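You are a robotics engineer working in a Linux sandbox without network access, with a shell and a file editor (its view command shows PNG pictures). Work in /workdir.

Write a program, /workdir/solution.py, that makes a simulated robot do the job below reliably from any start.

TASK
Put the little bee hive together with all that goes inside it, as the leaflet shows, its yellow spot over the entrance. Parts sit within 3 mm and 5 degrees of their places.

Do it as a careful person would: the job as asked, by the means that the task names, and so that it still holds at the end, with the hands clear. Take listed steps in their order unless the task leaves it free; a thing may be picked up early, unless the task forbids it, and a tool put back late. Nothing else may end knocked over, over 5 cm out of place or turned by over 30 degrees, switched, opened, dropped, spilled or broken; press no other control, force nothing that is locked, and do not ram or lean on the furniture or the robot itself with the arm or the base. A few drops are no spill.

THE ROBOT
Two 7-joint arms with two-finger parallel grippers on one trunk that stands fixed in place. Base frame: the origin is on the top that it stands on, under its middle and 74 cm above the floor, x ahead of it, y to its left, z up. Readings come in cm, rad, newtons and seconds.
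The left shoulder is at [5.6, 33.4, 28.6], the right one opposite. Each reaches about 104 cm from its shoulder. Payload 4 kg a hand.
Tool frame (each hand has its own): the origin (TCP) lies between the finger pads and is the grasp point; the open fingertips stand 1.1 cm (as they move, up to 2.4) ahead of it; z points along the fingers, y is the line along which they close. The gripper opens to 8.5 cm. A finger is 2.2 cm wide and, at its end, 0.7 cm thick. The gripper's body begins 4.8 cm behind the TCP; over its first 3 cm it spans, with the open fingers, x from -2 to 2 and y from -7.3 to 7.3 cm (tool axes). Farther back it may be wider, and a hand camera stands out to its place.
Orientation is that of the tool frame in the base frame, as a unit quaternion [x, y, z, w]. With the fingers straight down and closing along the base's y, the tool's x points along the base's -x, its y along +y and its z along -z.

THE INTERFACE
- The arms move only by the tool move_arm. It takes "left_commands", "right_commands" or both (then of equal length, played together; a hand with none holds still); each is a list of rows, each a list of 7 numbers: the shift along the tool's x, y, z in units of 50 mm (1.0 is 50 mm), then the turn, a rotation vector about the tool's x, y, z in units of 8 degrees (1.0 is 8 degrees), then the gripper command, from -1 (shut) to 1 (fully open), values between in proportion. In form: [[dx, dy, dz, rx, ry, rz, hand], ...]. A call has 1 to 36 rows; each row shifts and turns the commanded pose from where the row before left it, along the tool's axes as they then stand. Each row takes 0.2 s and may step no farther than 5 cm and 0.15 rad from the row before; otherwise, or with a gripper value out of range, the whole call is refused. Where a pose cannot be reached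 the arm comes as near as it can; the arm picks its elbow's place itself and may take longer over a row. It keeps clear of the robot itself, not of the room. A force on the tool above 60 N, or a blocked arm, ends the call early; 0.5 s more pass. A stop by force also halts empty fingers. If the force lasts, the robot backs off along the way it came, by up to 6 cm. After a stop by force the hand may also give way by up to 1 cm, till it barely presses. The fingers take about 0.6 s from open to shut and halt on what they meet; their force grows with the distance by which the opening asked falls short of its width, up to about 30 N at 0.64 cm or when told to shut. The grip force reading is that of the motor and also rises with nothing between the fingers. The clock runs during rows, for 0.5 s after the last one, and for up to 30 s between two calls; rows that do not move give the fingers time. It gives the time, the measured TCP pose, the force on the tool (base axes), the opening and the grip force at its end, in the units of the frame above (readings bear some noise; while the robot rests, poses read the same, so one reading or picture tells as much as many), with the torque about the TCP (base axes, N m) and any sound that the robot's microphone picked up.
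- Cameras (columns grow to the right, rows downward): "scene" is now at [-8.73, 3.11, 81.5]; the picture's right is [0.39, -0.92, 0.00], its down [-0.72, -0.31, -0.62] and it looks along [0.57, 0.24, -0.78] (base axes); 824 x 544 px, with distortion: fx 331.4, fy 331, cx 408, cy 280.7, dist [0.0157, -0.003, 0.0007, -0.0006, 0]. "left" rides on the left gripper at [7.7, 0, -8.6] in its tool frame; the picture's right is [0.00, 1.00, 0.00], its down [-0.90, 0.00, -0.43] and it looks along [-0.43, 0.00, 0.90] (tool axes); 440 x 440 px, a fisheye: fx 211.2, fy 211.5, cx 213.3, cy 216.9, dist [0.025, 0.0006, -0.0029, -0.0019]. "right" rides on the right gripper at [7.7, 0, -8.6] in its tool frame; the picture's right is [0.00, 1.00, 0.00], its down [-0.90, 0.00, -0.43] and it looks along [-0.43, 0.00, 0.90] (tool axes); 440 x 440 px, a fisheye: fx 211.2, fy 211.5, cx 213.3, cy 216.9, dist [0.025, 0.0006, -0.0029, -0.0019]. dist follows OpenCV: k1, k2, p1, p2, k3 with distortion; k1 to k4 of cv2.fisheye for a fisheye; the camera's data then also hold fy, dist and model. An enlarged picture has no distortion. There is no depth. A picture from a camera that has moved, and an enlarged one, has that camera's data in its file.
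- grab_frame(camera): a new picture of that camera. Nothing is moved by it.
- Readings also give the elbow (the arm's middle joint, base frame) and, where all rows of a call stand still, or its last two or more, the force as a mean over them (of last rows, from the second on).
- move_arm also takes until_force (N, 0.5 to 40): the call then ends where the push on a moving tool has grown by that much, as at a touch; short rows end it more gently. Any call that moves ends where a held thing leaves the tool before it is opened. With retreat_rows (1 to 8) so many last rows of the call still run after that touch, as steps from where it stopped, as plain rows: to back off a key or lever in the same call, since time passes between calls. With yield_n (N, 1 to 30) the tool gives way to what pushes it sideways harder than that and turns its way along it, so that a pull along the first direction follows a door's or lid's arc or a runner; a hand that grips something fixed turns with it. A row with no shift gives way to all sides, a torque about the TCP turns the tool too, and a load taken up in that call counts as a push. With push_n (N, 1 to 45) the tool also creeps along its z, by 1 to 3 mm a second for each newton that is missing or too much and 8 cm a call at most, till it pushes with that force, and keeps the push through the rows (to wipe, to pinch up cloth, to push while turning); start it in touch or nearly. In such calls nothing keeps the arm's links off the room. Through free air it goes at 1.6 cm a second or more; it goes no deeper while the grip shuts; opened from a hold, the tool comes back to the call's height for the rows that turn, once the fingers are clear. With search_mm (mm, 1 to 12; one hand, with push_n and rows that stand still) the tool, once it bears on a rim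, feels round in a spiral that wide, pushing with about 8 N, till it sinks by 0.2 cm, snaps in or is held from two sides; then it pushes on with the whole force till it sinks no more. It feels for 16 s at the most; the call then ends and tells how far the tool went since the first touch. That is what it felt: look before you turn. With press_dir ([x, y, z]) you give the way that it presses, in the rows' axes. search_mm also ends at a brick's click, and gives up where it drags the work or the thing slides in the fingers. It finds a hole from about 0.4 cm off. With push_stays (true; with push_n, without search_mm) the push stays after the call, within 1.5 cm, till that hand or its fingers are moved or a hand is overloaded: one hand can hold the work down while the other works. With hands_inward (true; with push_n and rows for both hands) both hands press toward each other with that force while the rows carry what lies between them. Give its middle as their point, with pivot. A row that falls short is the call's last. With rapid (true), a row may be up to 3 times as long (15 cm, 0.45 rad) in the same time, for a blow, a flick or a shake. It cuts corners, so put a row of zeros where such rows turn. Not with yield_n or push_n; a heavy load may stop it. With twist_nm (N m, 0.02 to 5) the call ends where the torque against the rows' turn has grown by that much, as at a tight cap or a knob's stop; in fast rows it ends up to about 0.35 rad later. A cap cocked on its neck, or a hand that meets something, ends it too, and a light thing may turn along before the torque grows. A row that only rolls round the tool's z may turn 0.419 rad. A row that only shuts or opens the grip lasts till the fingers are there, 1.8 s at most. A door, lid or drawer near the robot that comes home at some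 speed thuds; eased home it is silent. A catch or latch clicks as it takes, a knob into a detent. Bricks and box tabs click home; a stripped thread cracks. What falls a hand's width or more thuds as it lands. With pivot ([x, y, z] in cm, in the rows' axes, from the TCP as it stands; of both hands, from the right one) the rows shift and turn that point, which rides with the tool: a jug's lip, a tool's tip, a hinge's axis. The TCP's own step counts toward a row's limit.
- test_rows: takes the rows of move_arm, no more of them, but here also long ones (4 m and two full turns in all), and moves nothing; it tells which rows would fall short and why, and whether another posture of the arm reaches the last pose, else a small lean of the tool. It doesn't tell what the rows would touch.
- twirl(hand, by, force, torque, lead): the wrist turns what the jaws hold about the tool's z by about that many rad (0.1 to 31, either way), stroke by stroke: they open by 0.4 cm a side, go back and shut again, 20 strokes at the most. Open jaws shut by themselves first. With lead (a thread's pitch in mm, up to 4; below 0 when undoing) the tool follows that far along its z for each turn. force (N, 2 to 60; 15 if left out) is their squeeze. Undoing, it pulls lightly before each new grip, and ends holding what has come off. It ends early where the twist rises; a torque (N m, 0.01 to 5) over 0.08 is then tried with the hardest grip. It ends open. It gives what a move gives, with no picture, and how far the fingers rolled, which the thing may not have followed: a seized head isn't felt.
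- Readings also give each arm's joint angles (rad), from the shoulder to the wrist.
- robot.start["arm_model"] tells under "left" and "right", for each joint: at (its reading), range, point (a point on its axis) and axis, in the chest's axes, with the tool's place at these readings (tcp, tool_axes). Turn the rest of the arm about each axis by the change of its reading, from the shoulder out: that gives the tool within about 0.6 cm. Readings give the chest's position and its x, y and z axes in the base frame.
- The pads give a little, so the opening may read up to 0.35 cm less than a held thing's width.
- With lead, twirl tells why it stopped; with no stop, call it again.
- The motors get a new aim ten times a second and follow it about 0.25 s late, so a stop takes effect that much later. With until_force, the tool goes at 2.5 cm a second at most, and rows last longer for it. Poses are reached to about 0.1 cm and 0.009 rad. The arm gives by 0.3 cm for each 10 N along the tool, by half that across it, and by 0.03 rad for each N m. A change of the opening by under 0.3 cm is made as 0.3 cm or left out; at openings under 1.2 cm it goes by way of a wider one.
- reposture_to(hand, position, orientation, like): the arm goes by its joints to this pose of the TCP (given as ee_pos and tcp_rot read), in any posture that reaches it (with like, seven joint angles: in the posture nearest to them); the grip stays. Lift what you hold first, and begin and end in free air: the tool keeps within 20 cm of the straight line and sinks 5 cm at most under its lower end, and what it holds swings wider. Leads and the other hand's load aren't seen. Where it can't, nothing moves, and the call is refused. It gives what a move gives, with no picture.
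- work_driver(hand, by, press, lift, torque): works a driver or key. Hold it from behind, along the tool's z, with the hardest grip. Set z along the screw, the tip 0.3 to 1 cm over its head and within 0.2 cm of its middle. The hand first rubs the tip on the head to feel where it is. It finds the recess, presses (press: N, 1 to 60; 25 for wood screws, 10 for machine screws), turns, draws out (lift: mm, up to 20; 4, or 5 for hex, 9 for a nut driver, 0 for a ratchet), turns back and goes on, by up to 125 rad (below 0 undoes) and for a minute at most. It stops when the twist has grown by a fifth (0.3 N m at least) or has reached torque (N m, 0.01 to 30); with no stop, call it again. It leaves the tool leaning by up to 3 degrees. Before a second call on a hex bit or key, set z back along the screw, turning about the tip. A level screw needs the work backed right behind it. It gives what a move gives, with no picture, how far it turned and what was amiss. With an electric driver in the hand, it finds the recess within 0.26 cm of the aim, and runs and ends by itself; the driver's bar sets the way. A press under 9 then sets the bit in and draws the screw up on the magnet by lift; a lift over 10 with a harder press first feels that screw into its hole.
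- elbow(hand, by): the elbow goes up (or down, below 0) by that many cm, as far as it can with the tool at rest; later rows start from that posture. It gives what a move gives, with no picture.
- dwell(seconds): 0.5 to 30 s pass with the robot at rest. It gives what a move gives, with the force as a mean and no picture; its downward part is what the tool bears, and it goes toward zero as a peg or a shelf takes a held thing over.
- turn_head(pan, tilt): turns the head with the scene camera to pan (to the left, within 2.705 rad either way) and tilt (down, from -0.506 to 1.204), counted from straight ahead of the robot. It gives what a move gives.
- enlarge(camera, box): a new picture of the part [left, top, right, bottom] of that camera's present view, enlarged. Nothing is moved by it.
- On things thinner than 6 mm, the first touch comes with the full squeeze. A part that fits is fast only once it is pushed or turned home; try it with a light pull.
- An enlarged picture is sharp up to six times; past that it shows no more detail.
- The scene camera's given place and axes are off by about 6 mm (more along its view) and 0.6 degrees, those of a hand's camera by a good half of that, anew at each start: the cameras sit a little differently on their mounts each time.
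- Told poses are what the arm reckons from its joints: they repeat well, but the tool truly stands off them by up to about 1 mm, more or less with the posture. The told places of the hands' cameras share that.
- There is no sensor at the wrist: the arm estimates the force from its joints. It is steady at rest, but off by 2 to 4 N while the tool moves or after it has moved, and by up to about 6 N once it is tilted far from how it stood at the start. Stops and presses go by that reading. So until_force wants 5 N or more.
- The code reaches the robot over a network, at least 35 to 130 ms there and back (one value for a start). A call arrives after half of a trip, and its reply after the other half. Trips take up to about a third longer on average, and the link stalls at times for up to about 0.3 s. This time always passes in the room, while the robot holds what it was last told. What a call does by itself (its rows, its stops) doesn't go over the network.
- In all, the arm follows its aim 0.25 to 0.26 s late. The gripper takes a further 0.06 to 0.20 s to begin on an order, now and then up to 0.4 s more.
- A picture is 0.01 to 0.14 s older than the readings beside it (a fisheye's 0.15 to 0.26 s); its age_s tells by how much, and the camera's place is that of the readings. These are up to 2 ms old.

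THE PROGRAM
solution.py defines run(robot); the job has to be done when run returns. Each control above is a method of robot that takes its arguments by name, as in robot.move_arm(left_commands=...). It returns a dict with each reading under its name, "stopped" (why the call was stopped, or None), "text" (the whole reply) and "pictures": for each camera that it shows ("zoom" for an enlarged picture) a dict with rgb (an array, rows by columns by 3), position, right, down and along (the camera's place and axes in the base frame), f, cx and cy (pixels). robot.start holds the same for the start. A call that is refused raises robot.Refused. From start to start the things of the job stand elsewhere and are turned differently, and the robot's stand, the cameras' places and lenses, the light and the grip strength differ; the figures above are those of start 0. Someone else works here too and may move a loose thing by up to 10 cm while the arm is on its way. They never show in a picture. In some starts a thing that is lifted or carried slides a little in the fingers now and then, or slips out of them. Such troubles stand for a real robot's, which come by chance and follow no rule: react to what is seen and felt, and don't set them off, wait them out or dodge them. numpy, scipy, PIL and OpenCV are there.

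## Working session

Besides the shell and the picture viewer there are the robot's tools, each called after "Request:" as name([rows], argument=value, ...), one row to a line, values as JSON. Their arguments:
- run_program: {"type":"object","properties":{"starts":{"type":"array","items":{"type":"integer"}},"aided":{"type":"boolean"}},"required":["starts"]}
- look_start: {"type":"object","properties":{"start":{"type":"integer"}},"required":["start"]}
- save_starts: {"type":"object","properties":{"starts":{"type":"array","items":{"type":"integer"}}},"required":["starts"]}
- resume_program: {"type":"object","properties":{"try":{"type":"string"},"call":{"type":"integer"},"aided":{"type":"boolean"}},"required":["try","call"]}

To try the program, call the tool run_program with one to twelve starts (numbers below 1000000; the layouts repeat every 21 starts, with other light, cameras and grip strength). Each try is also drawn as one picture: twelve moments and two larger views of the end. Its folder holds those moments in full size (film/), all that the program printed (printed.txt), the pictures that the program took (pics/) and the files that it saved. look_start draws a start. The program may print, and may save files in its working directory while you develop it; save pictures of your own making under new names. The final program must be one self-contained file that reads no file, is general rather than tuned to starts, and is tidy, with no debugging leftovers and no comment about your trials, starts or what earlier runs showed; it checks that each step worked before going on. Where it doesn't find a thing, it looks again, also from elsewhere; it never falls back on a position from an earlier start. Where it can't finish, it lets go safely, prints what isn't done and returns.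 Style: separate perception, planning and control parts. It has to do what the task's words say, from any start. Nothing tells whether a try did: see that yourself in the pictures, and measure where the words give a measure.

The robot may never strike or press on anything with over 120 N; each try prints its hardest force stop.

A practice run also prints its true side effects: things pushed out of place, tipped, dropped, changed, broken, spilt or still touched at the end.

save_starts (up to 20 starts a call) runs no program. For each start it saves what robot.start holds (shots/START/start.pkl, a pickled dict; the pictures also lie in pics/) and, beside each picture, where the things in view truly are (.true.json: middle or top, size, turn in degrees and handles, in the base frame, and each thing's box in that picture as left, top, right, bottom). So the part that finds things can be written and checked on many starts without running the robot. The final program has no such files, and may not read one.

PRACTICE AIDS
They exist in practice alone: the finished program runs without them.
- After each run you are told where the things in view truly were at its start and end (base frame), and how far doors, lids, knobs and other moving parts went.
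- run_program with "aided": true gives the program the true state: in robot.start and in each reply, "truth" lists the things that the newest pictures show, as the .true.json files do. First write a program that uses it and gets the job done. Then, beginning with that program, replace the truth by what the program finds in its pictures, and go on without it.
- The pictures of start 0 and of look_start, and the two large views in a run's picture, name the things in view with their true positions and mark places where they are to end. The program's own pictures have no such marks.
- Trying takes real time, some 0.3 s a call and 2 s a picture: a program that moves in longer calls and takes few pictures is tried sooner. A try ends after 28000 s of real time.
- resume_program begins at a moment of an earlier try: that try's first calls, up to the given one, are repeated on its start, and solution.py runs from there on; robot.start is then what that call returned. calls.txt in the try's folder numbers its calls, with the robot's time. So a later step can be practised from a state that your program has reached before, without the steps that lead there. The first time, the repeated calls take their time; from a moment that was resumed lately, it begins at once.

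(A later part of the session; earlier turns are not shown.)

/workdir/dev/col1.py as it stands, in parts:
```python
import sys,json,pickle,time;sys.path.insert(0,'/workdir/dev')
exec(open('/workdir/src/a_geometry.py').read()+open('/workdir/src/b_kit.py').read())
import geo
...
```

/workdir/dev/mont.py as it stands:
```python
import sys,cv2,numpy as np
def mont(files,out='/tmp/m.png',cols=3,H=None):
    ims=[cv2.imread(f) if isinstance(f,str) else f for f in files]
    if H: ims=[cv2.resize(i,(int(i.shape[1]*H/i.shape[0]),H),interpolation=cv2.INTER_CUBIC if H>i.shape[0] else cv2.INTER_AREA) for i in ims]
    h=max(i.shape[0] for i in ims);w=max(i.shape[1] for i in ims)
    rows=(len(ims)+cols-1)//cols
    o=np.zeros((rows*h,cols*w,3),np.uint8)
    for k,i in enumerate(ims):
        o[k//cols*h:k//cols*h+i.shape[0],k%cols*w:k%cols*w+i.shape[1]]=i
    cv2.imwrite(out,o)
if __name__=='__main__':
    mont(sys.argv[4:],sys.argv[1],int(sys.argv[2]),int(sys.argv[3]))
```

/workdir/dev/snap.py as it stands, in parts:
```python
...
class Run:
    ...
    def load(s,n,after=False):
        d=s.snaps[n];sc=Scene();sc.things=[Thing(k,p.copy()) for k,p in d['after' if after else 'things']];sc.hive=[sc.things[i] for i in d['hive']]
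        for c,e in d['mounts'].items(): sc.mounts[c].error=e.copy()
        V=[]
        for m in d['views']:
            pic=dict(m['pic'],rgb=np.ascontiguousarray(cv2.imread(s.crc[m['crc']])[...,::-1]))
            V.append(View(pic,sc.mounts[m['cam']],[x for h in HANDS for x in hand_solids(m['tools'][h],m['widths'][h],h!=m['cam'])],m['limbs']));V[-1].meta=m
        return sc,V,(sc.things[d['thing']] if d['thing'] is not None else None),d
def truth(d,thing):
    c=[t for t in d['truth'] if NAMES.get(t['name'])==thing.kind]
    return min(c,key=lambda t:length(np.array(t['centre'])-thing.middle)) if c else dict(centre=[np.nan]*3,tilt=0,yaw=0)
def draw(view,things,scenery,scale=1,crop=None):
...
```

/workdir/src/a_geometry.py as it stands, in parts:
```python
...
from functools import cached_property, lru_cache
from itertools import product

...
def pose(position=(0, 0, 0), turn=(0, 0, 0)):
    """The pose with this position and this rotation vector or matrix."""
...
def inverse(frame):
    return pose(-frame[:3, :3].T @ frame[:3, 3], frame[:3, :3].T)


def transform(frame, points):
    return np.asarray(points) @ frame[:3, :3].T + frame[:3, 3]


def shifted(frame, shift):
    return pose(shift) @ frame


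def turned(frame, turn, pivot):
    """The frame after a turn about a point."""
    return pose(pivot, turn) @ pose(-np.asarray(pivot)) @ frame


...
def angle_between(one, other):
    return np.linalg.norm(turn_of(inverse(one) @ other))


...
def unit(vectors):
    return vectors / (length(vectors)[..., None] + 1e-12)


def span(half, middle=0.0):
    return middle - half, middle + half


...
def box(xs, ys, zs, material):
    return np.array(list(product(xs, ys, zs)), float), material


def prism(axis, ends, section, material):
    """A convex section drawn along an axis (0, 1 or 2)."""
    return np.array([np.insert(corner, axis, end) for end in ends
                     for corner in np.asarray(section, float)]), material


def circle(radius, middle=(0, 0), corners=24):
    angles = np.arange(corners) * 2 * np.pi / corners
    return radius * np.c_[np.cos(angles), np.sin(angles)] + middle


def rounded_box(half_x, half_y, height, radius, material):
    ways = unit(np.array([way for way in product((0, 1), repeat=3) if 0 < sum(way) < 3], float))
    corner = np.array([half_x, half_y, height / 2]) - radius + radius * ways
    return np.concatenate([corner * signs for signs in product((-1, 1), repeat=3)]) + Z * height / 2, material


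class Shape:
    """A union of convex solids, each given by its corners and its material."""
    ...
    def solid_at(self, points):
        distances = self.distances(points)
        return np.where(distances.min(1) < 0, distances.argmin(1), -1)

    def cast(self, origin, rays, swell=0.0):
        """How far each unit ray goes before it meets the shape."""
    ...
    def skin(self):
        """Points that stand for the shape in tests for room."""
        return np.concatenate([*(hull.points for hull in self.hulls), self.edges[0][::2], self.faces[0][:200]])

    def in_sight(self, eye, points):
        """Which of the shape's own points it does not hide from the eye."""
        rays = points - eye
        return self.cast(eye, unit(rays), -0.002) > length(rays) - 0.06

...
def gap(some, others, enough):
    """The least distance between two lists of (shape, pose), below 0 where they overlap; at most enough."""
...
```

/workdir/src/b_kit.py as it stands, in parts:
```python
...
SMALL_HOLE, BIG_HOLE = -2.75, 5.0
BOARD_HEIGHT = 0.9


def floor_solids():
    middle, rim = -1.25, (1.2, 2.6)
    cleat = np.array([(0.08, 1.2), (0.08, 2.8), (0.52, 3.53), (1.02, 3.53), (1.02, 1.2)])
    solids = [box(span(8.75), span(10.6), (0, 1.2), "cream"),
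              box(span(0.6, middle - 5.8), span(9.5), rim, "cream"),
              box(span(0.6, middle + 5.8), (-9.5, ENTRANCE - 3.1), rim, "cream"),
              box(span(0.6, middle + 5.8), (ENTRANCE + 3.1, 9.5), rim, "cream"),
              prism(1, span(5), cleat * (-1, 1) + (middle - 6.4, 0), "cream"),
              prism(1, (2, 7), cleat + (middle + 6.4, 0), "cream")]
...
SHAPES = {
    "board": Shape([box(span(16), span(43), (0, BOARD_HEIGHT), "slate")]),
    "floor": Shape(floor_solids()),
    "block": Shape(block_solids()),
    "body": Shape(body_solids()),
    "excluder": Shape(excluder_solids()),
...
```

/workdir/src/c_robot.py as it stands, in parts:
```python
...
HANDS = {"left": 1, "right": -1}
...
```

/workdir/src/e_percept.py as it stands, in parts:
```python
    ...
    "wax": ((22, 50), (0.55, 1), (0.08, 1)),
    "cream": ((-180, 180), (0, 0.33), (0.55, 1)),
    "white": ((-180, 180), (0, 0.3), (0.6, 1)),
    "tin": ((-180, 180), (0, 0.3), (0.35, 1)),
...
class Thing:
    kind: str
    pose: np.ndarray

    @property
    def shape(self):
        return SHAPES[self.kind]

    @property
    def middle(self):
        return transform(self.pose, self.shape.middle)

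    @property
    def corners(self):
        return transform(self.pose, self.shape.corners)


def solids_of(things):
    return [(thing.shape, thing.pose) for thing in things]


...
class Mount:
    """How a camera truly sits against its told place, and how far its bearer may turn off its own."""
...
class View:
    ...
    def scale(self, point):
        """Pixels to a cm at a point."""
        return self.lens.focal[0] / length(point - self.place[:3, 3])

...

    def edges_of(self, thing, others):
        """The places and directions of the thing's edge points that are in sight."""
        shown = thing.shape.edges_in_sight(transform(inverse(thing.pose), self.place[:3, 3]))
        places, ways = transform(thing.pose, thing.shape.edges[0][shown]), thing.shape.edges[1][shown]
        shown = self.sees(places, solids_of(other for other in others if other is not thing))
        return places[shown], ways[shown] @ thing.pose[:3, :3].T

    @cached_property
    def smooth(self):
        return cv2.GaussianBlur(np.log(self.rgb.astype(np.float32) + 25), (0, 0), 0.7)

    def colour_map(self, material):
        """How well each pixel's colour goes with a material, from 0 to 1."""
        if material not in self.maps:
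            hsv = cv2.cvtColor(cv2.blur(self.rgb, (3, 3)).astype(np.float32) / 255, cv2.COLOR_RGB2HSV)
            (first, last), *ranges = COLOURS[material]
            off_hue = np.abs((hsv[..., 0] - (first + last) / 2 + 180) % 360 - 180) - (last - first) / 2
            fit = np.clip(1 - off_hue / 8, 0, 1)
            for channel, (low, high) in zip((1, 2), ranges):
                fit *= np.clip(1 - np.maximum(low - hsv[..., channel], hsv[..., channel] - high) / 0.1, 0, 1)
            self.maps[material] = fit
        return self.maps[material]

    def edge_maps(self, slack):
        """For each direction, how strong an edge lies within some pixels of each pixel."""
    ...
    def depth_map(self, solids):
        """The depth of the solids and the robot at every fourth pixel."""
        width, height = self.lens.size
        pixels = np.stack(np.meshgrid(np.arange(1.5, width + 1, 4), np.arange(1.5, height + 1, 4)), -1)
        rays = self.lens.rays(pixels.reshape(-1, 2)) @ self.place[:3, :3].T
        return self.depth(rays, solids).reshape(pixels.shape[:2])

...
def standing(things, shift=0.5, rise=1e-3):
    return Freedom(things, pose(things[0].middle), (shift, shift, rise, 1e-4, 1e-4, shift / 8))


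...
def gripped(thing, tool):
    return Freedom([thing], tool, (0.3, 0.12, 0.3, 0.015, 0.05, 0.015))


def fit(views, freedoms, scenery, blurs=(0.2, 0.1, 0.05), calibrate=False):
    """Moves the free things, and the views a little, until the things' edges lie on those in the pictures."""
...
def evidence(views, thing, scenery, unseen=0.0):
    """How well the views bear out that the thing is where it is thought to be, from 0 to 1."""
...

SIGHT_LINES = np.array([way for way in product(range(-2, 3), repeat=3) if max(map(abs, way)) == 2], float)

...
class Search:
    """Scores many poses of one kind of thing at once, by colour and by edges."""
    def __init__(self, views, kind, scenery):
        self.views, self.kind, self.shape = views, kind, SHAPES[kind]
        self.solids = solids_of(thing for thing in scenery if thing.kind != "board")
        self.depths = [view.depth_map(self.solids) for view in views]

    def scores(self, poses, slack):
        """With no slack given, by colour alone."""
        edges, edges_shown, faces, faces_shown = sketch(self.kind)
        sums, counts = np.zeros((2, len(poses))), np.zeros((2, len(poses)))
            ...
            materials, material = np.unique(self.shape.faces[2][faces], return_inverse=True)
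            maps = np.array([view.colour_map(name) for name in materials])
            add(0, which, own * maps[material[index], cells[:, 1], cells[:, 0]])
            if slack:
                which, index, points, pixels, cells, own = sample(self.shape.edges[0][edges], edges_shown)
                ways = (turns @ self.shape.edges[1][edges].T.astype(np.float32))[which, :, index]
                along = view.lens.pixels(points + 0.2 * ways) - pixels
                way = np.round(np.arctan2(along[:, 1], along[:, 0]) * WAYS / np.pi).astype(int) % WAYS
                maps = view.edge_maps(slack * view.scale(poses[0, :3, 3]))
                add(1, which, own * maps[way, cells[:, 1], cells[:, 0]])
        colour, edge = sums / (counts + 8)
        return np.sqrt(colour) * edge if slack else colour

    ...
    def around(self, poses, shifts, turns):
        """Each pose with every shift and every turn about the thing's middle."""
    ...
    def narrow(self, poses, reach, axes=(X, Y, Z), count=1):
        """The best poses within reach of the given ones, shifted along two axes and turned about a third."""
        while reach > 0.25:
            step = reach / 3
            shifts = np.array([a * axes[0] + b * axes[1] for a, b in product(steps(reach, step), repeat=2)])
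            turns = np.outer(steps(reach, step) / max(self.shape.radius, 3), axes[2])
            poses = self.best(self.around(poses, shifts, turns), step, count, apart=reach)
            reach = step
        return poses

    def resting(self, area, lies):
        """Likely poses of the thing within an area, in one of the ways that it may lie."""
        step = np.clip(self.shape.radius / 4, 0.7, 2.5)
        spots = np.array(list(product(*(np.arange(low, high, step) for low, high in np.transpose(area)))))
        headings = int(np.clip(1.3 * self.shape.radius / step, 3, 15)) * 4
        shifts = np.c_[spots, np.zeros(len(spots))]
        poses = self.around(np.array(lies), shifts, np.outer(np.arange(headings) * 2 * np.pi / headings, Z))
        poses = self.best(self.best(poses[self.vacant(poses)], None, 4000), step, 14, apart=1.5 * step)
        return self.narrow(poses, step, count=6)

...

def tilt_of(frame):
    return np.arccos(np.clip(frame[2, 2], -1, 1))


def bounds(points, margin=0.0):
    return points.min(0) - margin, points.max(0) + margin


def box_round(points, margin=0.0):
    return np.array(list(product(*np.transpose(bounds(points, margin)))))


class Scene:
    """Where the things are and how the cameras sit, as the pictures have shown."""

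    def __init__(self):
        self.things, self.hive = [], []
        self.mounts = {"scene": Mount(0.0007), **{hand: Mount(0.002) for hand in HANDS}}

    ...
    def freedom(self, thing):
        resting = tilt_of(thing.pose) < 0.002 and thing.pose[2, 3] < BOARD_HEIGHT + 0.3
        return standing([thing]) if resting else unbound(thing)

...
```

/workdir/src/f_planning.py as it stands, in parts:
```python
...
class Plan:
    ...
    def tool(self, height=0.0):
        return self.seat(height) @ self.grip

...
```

View /tmp/m.png

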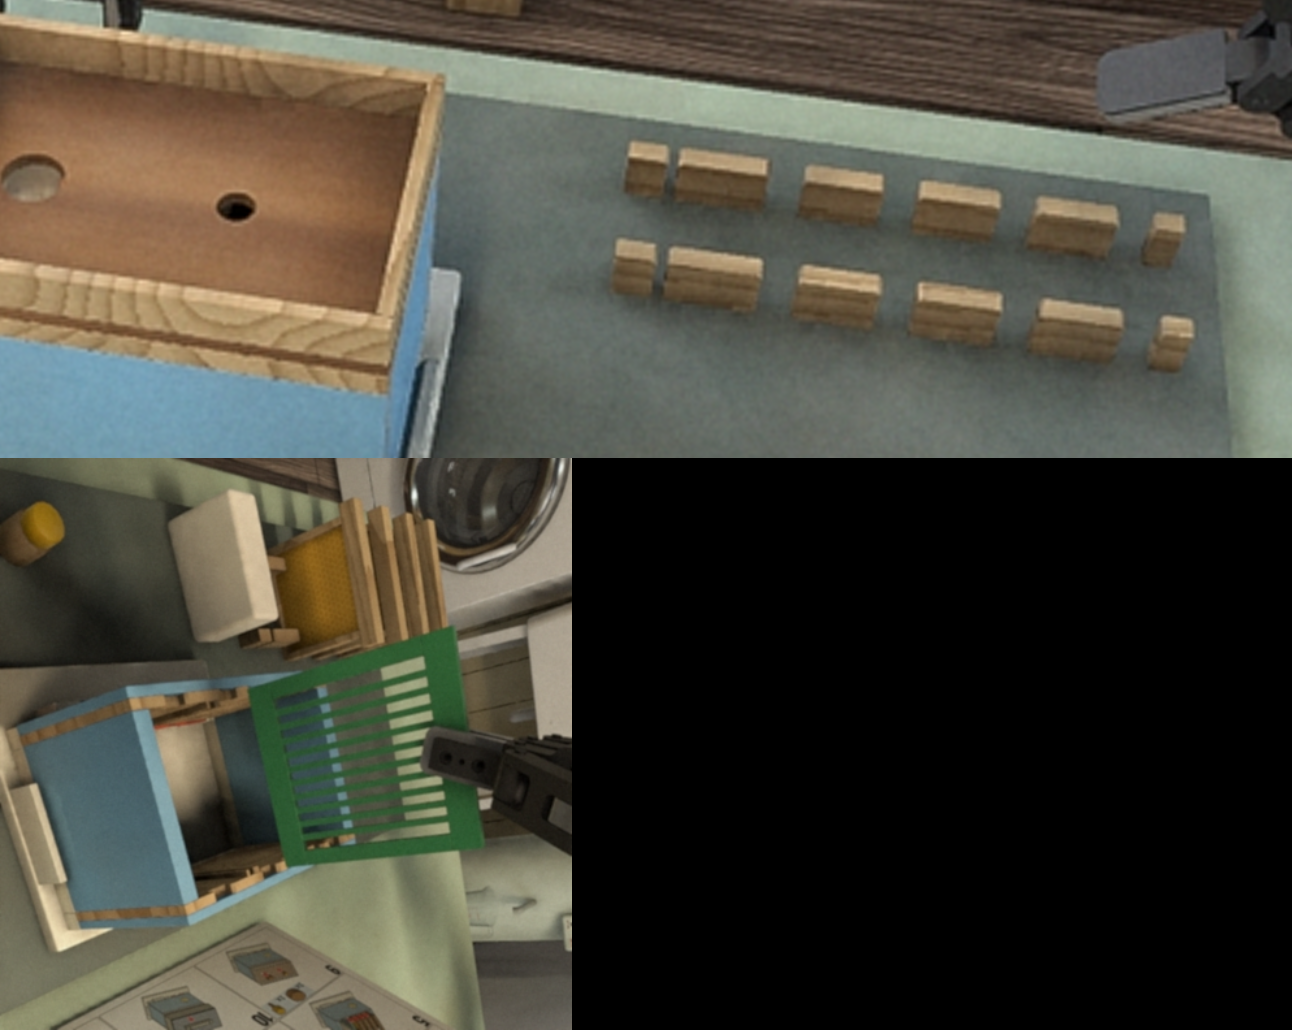

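```bash
cd /workdir; python3 - <<'E'
s=open('src/a_geometry.py').read()
s=s.replace("from itertools import product","from itertools import permutations, product")
s=s.replace('''    ways = unit(np.array([way for way in product((0, 1), repeat=3) if 0 < sum(way) < 3], float))
''','''    ways = unit(np.array([X, Y, Z, (1, 1, 1), *permutations((0, 1, np.sqrt(3)))]))
''')
s=s.replace('''    def in_sight(self, eye, points):''','''    @cached_property
    def lies(self):
        """The poses in which it rests on the plane z = 0, on each of its six sides; upright first."""
        planes, result = ConvexHull(self.corners).equations, []
        for down in (-Z, X, -X, Y, -Y, Z):
            plane = planes[(planes[:, :3] @ down / -(planes[:, :3] @ self.middle + planes[:, 3])).argmax()]
            result.append(pose(-Z * plane[3], Rotation.align_vectors([-Z], [plane[:3]])[0].as_matrix()))
        return result

    def in_sight(self, eye, points):''')
s=s.replace('''def span(half''','''def tilt_of(frame):
    return np.arccos(np.clip(frame[2, 2], -1, 1))


def bounds(points, margin=0.0):
    return points.min(0) - margin, points.max(0) + margin


def box_round(points, margin=0.0):
    return np.array(list(product(*np.transpose(bounds(points, margin)))))


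def grid(area, step):
    """Points all over an area, as columns by rows by 2."""
    return np.stack(np.meshgrid(*(np.arange(low, high, step) for low, high in np.transpose(area)), indexing="ij"), -1)


def span(half''')
s+='''

def heights(solids, spots):
    """How high the solids reach over each spot."""
    eye, flat = np.append(spots.mean((0, 1)), 2000.0), spots.reshape(-1, 2)
    rays = unit(np.c_[flat, np.zeros(len(flat))] - eye)
    depth = np.min([shape.cast(transform(inverse(frame), eye), rays @ frame[:3, :3]) for shape, frame in solids], 0)
    return np.maximum(eye[2] + depth * rays[:, 2], 0).reshape(spots.shape[:2])
'''
open('src/a_geometry.py','w').write(s)

s=open('src/b_kit.py').read()
s=s.replace('''BOARD_HEIGHT = 0.9
''','''BOARD_HEIGHT = 0.9
FIXTURES, ROUND = ("board", "rack"), ("cork", "plug")


def rack_solids():
    """The blocks that keep the frames upright and the plug's socket, in the board's frame."""
    cuts = [-41, *(edge for y in (-39, -34, -29, -24) for edge in span(0.8, y)), -19.3, -18.7, -17]
    outer, inner = (circle(radius, (11.5, 4), 8) for radius in (1.1, 0.8))
    return [*(box(span(0.4, x), ys, (BOARD_HEIGHT, 3.3), "wood") for x in (5.5, 11.5) for ys in zip(cuts[::2], cuts[1::2])),
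            *(prism(2, (BOARD_HEIGHT, 3.55), [outer[k - 1], outer[k], inner[k], inner[k - 1]], "wood") for k in range(8))]
''')
s=s.replace('''    "floor": Shape''','''    "rack": Shape(rack_solids()),
    "floor": Shape''')
open('src/b_kit.py','w').write(s)

s=open('src/e_percept.py').read()
s=s.replace('''(0, 0.33), (0.55, 1))''','''(0, 0.33), (0.42, 1))''').replace('''(0, 0.3), (0.6, 1))''','''(0, 0.3), (0.38, 1))''')
s=s.replace('''    kind: str
    pose: np.ndarray

''','''    kind: str
    pose: np.ndarray
    settled: bool = True  # it rests flat on something, so its height and tilt are known

''')
i=s.index('    def resting(self, area, lies):')
s=s[:i]+'''    def standing_in(self, area, height):
        """Likely poses of the thing, upright at this height within an area."""
        spots = grid(area, self.step).reshape(-1, 2)
        feet = np.c_[spots, np.full(len(spots), height + 0.3)]
        for shape, frame in self.solids if self.kind != "board" else ():
            feet = feet[shape.solid_at(transform(inverse(frame), feet)) < 0]
        poses = self.around(np.eye(4)[None], feet - 0.3 * Z, self.headings)
        poses = self.best(self.best(poses, None, 4000), self.step, 14, apart=1.5 * self.step)
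        return self.narrow(poses, self.step, count=6)

    def dropped(self, turns, spots, ground, corner):
        """For each turn and spot, the pose in which the thing first touches a map of heights."""
        probes = self.shape.skin[::len(self.shape.skin) // 60 + 1]
        points = (np.concatenate([self.shape.corners, probes]) - self.shape.middle) @ turns.transpose(0, 2, 1)
        poses = np.tile(np.eye(4), (len(turns), len(spots), 1, 1))
        for k, (turn, some) in enumerate(zip(turns, points)):
            cells = np.clip((spots[:, None] + some[:, :2] - corner) / CELL + 0.5, 0, np.array(ground.shape) - 1).astype(int)
            poses[k, :, :3, :3] = turn
            poses[k, :, :3, 3] = np.c_[spots, (ground[cells[..., 0], cells[..., 1]] - some[:, 2]).max(1)] \\
                - turn @ self.shape.middle
        return poses.reshape(-1, 4, 4)

    def jostle(self, poses, reach, count):
        """Improves poses by random shifts and turns that grow smaller, and keeps the best."""
        random = np.random.default_rng(0)
        while reach > 0.25:
            trials = np.repeat(poses[:, None], 160, 1)
            middles = trials[:, 1:, :3, :3] @ self.shape.middle + trials[:, 1:, :3, 3]
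            shifts, turns = random.normal(0, reach / 2.5, (2, 159, 3)) * random.uniform(0.3, 1.2, (159, 1))
            trials[:, 1:, :3, :3] = Rotation.from_rotvec(1.5 * turns / self.shape.radius).as_matrix() @ trials[:, 1:, :3, :3]
            trials[:, 1:, :3, 3] = middles + shifts - trials[:, 1:, :3, :3] @ self.shape.middle
            scores = np.array([self.scores(group, reach / 2) for group in trials])
            order = np.argsort(-scores.max(1))[:max(count, int(0.75 * len(poses)))]
            poses, reach = trials[order, scores.argmax(1)[order]], 0.8 * reach
        return poses[:count]

    def fallen_in(self, area, supports):
        """Likely poses of the thing after a fall within an area, any way up, on or against the supports."""
        low, high = bounds(np.array(area), self.shape.radius)
        tops = heights(supports, grid((low, high), CELL)).astype(np.float32)
        grounds = tops, cv2.erode(tops, np.ones((5, 5)))
        flat = np.array([pose(turn=heading)[:3, :3] @ lie[:3, :3] for lie in self.shape.lies for heading in self.headings])
        turns = np.concatenate([flat, Rotation.random(500, 0).as_matrix()])
        spots = grid(area, self.step).reshape(-1, 2)
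        promise = np.max([self.scores(self.dropped(turn[None], spots, ground, low), None)
                          for turn in turns[::23] for ground in grounds], 0)
        spots = spots[np.argsort(-promise)[:90]]
        poses = np.concatenate([self.best(self.dropped(turns, spots, ground, low), None, 4000) for ground in grounds])
        poses = self.jostle(self.best(poses, self.step, 50, apart=1.5 * self.step), 1.5 * self.step, 4)
        flips = Rotation.create_group("O").as_rotvec() @ poses[0, :3, :3].T
        return [*poses, *self.jostle(self.around(poses[:1], np.zeros((1, 3)), flips), self.step, 8)]


def overlaps(thing, scenery):
    solid = [other for other in without(scenery, thing) if not (thing.kind in ROUND and other.kind == "crown")]
    return thing.kind != "board" and gap(solids_of([thing]), solids_of(solid), 0) < -0.3


def choose(views, thing, poses, freedom_of, scenery, along=(), habit=0.0):
    """Fits the thing from each pose, leaves it at the best and returns the evidence; habit favours the first."""
    others = [other for freedom in along for other in freedom.things]
    before, results = [other.pose for other in others], []
    for start in poses:
        thing.pose = start
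        fit(views, [freedom_of(thing), *along], scenery)
        score = evidence(views, thing, scenery) * (0.4 if overlaps(thing, scenery) else 1)
        results.append((score + habit * (not results), score, thing.pose, [other.pose for other in others],
                        [view.wobble for view in views]))
        for other, frame in zip(others, before):
            other.pose = frame
    _, score, thing.pose, frames, wobbles = max(results, key=lambda result: result[0])
    for other, frame in zip(others, frames):
        other.pose = frame
    for view, wobble in zip(views, wobbles):
        view.wobble = wobble
    return score


def without(things, *left_out):
    return [thing for thing in things if thing not in left_out]


def resting(thing):
    return standing([thing])


def relocate(views, thing, scenery, reach, freedom_of=resting, axes=(X, Y, Z), along=()):
    """Looks for the thing near where it is thought to be. Returns the evidence."""
    found = Search(views, thing.kind, without(scenery, thing)).narrow(thing.pose[None], reach, axes, count=2)
    return choose(views, thing, [thing.pose, *found], freedom_of, scenery, along, habit=0.06)


def find(views, thing, scenery, area):
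    """Looks for the thing standing upright anywhere in an area. Returns the evidence for the best guess."""
    height = {"board": 0.0, "plug": BOARD_HEIGHT + 0.2}.get(thing.kind, BOARD_HEIGHT)
    poses = Search(views, thing.kind, without(scenery, thing)).standing_in(area, height)
    return choose(views, thing, poses, resting, scenery)


def lay_flat(thing):
    """Puts a thing that lies on the board, as nearly as can be seen, exactly onto it."""
    thing.settled = False
    for lie in thing.shape.lies:
        up = thing.pose[:3, :3] @ lie[2, :3]
        rise = transform(lie, thing.shape.middle)[2] + BOARD_HEIGHT - thing.middle[2]
        if up[2] > np.cos(min(0.3 / thing.shape.radius, 0.1)) and abs(rise) < 0.25:
            thing.pose, thing.settled = shifted(turned(thing.pose, np.cross(up, Z), thing.middle), Z * rise), True


def relabel(thing):
    """Of the poses in which a symmetrical part looks the same, gives it the plainest."""
    frame = thing.pose
    if thing.kind in ROUND:
        level = abs(frame[2, 2]) > 0.95
        spin = np.arctan2(frame[1, 0], frame[1, 1]) if level else np.arctan2(frame[2, 1], -frame[2, 0])
        thing.pose = frame @ pose(turn=-Z * spin)
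    elif thing.kind == "fondant" and frame[2, 2] < 0:
        thing.pose = turned(frame, frame[:3, 1] * np.pi, thing.middle)


# ------------------------------------------------------------------------ the scene

CERTAIN, SURE, DOUBTFUL = 0.6, 0.45, 0.3  # evidence
LANDMARKS = ("body", "feeder", "floor", "roof")
KIT = (*LANDMARKS, "board", "fondant", "frame", "frame", "frame", "frame", "excluder", "crown", "block", "plug", "cork")


class Scene:
    """Where the things are and how the cameras sit, as the pictures have shown."""

    def __init__(self):
        self.things, self.hive = [], []
        self.mounts = {"scene": Mount(0.0007), **{hand: Mount(0.002) for hand in HANDS}}

    def one(self, kind):
        return next((thing for thing in self.things if thing.kind == kind), None)

    @property
    def corners(self):
        return np.concatenate([thing.corners for thing in self.things])

    @property
    def loose(self):
        return [thing for thing in without(self.things, *self.hive) if thing.kind not in FIXTURES]

    def area(self, point=(0, 0), reach=1000.0):
        """The part of the board and its margin that lies within reach of a point."""
        low, high = bounds(self.one("board").corners[:, :2], 5)
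        middle = np.clip(point[:2], low, high)
        return np.maximum(low, middle - reach), np.minimum(high, middle + reach)

    def missing(self, kinds):
        known = [thing.kind for thing in self.things]
        return [kind for k, kind in enumerate(kinds) if kinds[:k + 1].count(kind) > known.count(kind)]

    def discover(self, views, kinds, area):
        """Looks for those of the kinds that are not yet known."""
        for kind in self.missing(kinds):
            thing = Thing(kind, np.eye(4))
            if find(views, thing, [*self.things, thing], self.area() if self.one("board") else area) > SURE:
                self.things.append(thing)
                if kind == "board":
                    thing.pose = thing.pose @ pose(turn=Z * np.pi * (thing.pose[0, 0] < 0))
                    self.things.append(Thing("rack", thing.pose))

    def calibrate(self, head, hands):
        """Sets the cameras' mounts right by the things that all of them see."""
        before = {thing: thing.middle for thing in self.things}
        self.things = [thing for thing in self.things if relocate(hands, thing, self.things, 4) > DOUBTFUL]
        if self.things:
            shift = np.median([thing.middle - before[thing] for thing in self.things], 0)
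            head.mount.error = inverse(head.told) @ shifted(head.told @ head.mount.error, shift)
            self.refine([head, *hands], (0.4, 0.25, 0.12, 0.06))

    def refine(self, views, blurs=(0.12, 0.06, 0.04)):
        fit(views, [resting(thing) for thing in self.things], self.things, blurs, calibrate=True)

    def confirm(self, views, thing):
        """Measures a loose thing anew. False, and nothing changes, if it isn't near its place."""
        before = thing.pose
        if relocate(views, thing, self.things, 1.5, resting if thing.settled else unbound) < SURE:
            thing.pose = before
            return False
        relabel(thing)
        return True

    def recover(self, views, thing, reach):
        """Looks for a thing within reach of its last place, any way up. False, and nothing changes, if in vain."""
        before, others, area = thing.pose, without(self.things, thing), self.area(thing.middle, reach)
        search = Search(views, thing.kind, others)
        poses = [*search.standing_in(area, BOARD_HEIGHT)[:3], before, *search.fallen_in(area, solids_of(others))]
        if choose(views, thing, poses, unbound, self.things) < SURE + 0.05:
            thing.pose = before
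            return False
        relabel(thing)
        lay_flat(thing)
        return True

    def hive_evidence(self, views):
        scores = [evidence(views, thing, self.things, None) for thing in self.hive if thing.shape.radius > 10]
        return max([score for score in scores if score is not None] or [SURE])

    def trace_hive(self, views):
        """Follows the hive as a whole if it has been moved."""
        marker = self.one("body") if self.one("body") in self.hive else self.hive[0]
        before, places = marker.pose, [inverse(marker.pose) @ thing.pose for thing in self.hive]
        search = Search(views, marker.kind, without(self.things, *self.hive))
        results = []
        for start in (before, *search.standing_in(self.area(marker.middle, 13), before[2, 3])):
            for thing, place in zip(self.hive, places):
                thing.pose = start @ place
            fit(views, [standing(self.hive)], self.things)
            results.append((self.hive_evidence(views) - 0.03 * angle_between(before, marker.pose), marker.pose))
        score, best = max(results, key=lambda result: result[0])
        for thing, place in zip(self.hive, places):
            thing.pose = (best if score > SURE else before) @ place
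        return score > SURE

    def refresh(self, views):
        """Follows whatever the views show to have been set down elsewhere."""
        for thing in self.loose:
            before = thing.pose
            if thing.settled and evidence(views, thing, self.things, unseen=1.0) < DOUBTFUL \\
                    and find(views, thing, self.things, self.area(thing.middle, 13)) < CERTAIN:
                thing.pose = before
        if self.hive_evidence(views) < SURE:
            self.trace_hive(views)

    def measure(self, views, thing, tool=None):
        """Measures a part, held by a tool or let go, together with the hive. False if either isn't seen."""
        fit(views, [standing(self.hive)], self.things)
        if self.hive_evidence(views) < SURE and not self.trace_hive(views) and self.hive_evidence(views) < DOUBTFUL:
            return False
        freedom_of = unbound if tool is None else lambda thing: gripped(thing, tool)
        axes = (X, Z, Y) if tool is None else tool[:3, [0, 2, 1]].T
        return relocate(views, thing, self.things, 1.5, freedom_of, axes, [standing(self.hive)]) > SURE - 0.05
'''
s=s.replace('''        self.depths = [view.depth_map(self.solids) for view in views]
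''','''        self.depths = [view.depth_map(self.solids) for view in views]
        self.step = np.clip(self.shape.radius / 4, 0.7, 2.5)
        count = int(np.clip(1.3 * self.shape.radius / self.step, 3, 15)) * 4
        self.headings = np.outer(np.arange(count) * 2 * np.pi / count, Z)
''')
s=s.replace('''SIGHT_LINES = np''','''CELL = 0.5  # of a map of heights
SIGHT_LINES = np''')
s=s.replace('''            poses = self.best(self.around(poses, shifts, turns), step''','''            turns = np.zeros((1, 3)) if self.kind in ROUND and abs(poses[0, :3, 2] @ axes[2]) > 0.9 else turns
            poses = self.best(self.around(poses, shifts, turns), step''')
s=s.replace("maps = view.edge_maps(slack * view.scale(poses[0, :3, 3]))","maps = view.edge_maps(slack * view.scale(poses[:, :3, 3].mean(0)))")
open('src/e_percept.py','w').write(s)
E
cat > /tmp/r.py <<'E'
import sys;sys.path.insert(0,"/workdir/dev")
from snap import *
R=Run('012_start2')
n=[i for i,d in enumerate(R.snaps) if d['name']=='refresh'][-3]
sc,V,t,d=R.load(n);b=sc.one('board');rack=Thing('rack',b.pose@pose(turn=Z*np.pi*(b.pose[0,0]<0)));sc.things.append(rack)
fit(V[1:],[resting(rack)],sc.things);print(rack.pose[:3,3],evidence(V[1:],rack,sc.things))
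ims=[draw(V[1],[rack],sc.things,2,1.0)[200:-200]]
R=Run('012_start3');sc,V,t,d=R.load(49);b=sc.one('board');rack=Thing('rack',b.pose@pose(turn=Z*np.pi*(b.pose[0,0]<0)));sc.things.append(rack)
fit(V,[resting(rack)],sc.things);print(rack.pose[:3,3],evidence(V,rack,sc.things))
t0=time.time();print(sc.recover(V,t,14),t.middle,np.degrees(tilt_of(t.pose)),t.settled,evidence(V,t,sc.things),truth(d,t)['centre'],time.time()-t0)
mont([draw(v,[t,rack],sc.things,2,1.5) for v in V],'/tmp/m2.png',3,400);mont(ims+['/tmp/m2.png'],'/tmp/m.png',1,None)
for k in SHAPES: print(k,[round(np.degrees(tilt_of(l))) for l in SHAPES[k].lies])
E
OMP_NUM_THREADS=1 python3 /tmp/r.py
```

```text
[58.02 17.88 -0.  ] 0.8514283589619697
[58.11 17.94 -0.  ] 0.7207548481176298
True [50.47 -1.22  6.18] 83.76221150100616 True 0.7411119684606996 [50.3, -1.1, 6.2] 12.603911876678467
board [0, 90, 90, 90, 90, 180]
rack [0, 90, 90, 90, 90, 180]
floor [0, 138, 92, 92, 92, 180]
block [0, 90, 90, 90, 90, 180]
body [0, 90, 90, 90, 90, 180]
excluder [0, 90, 90, 90, 90, 180]
frame [0, 84, 84, 90, 90, 180]
feeder [0, 83, 83, 90, 90, 180]
fondant [0, 90, 90, 90, 90, 180]
crown [0, 90, 90, 90, 90, 180]
cork [0, 90, 90, 90, 90, 180]
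plug [0, 79, 79, 79, 79, 180]
roof [0, 90, 90, 90, 90, 180]
```

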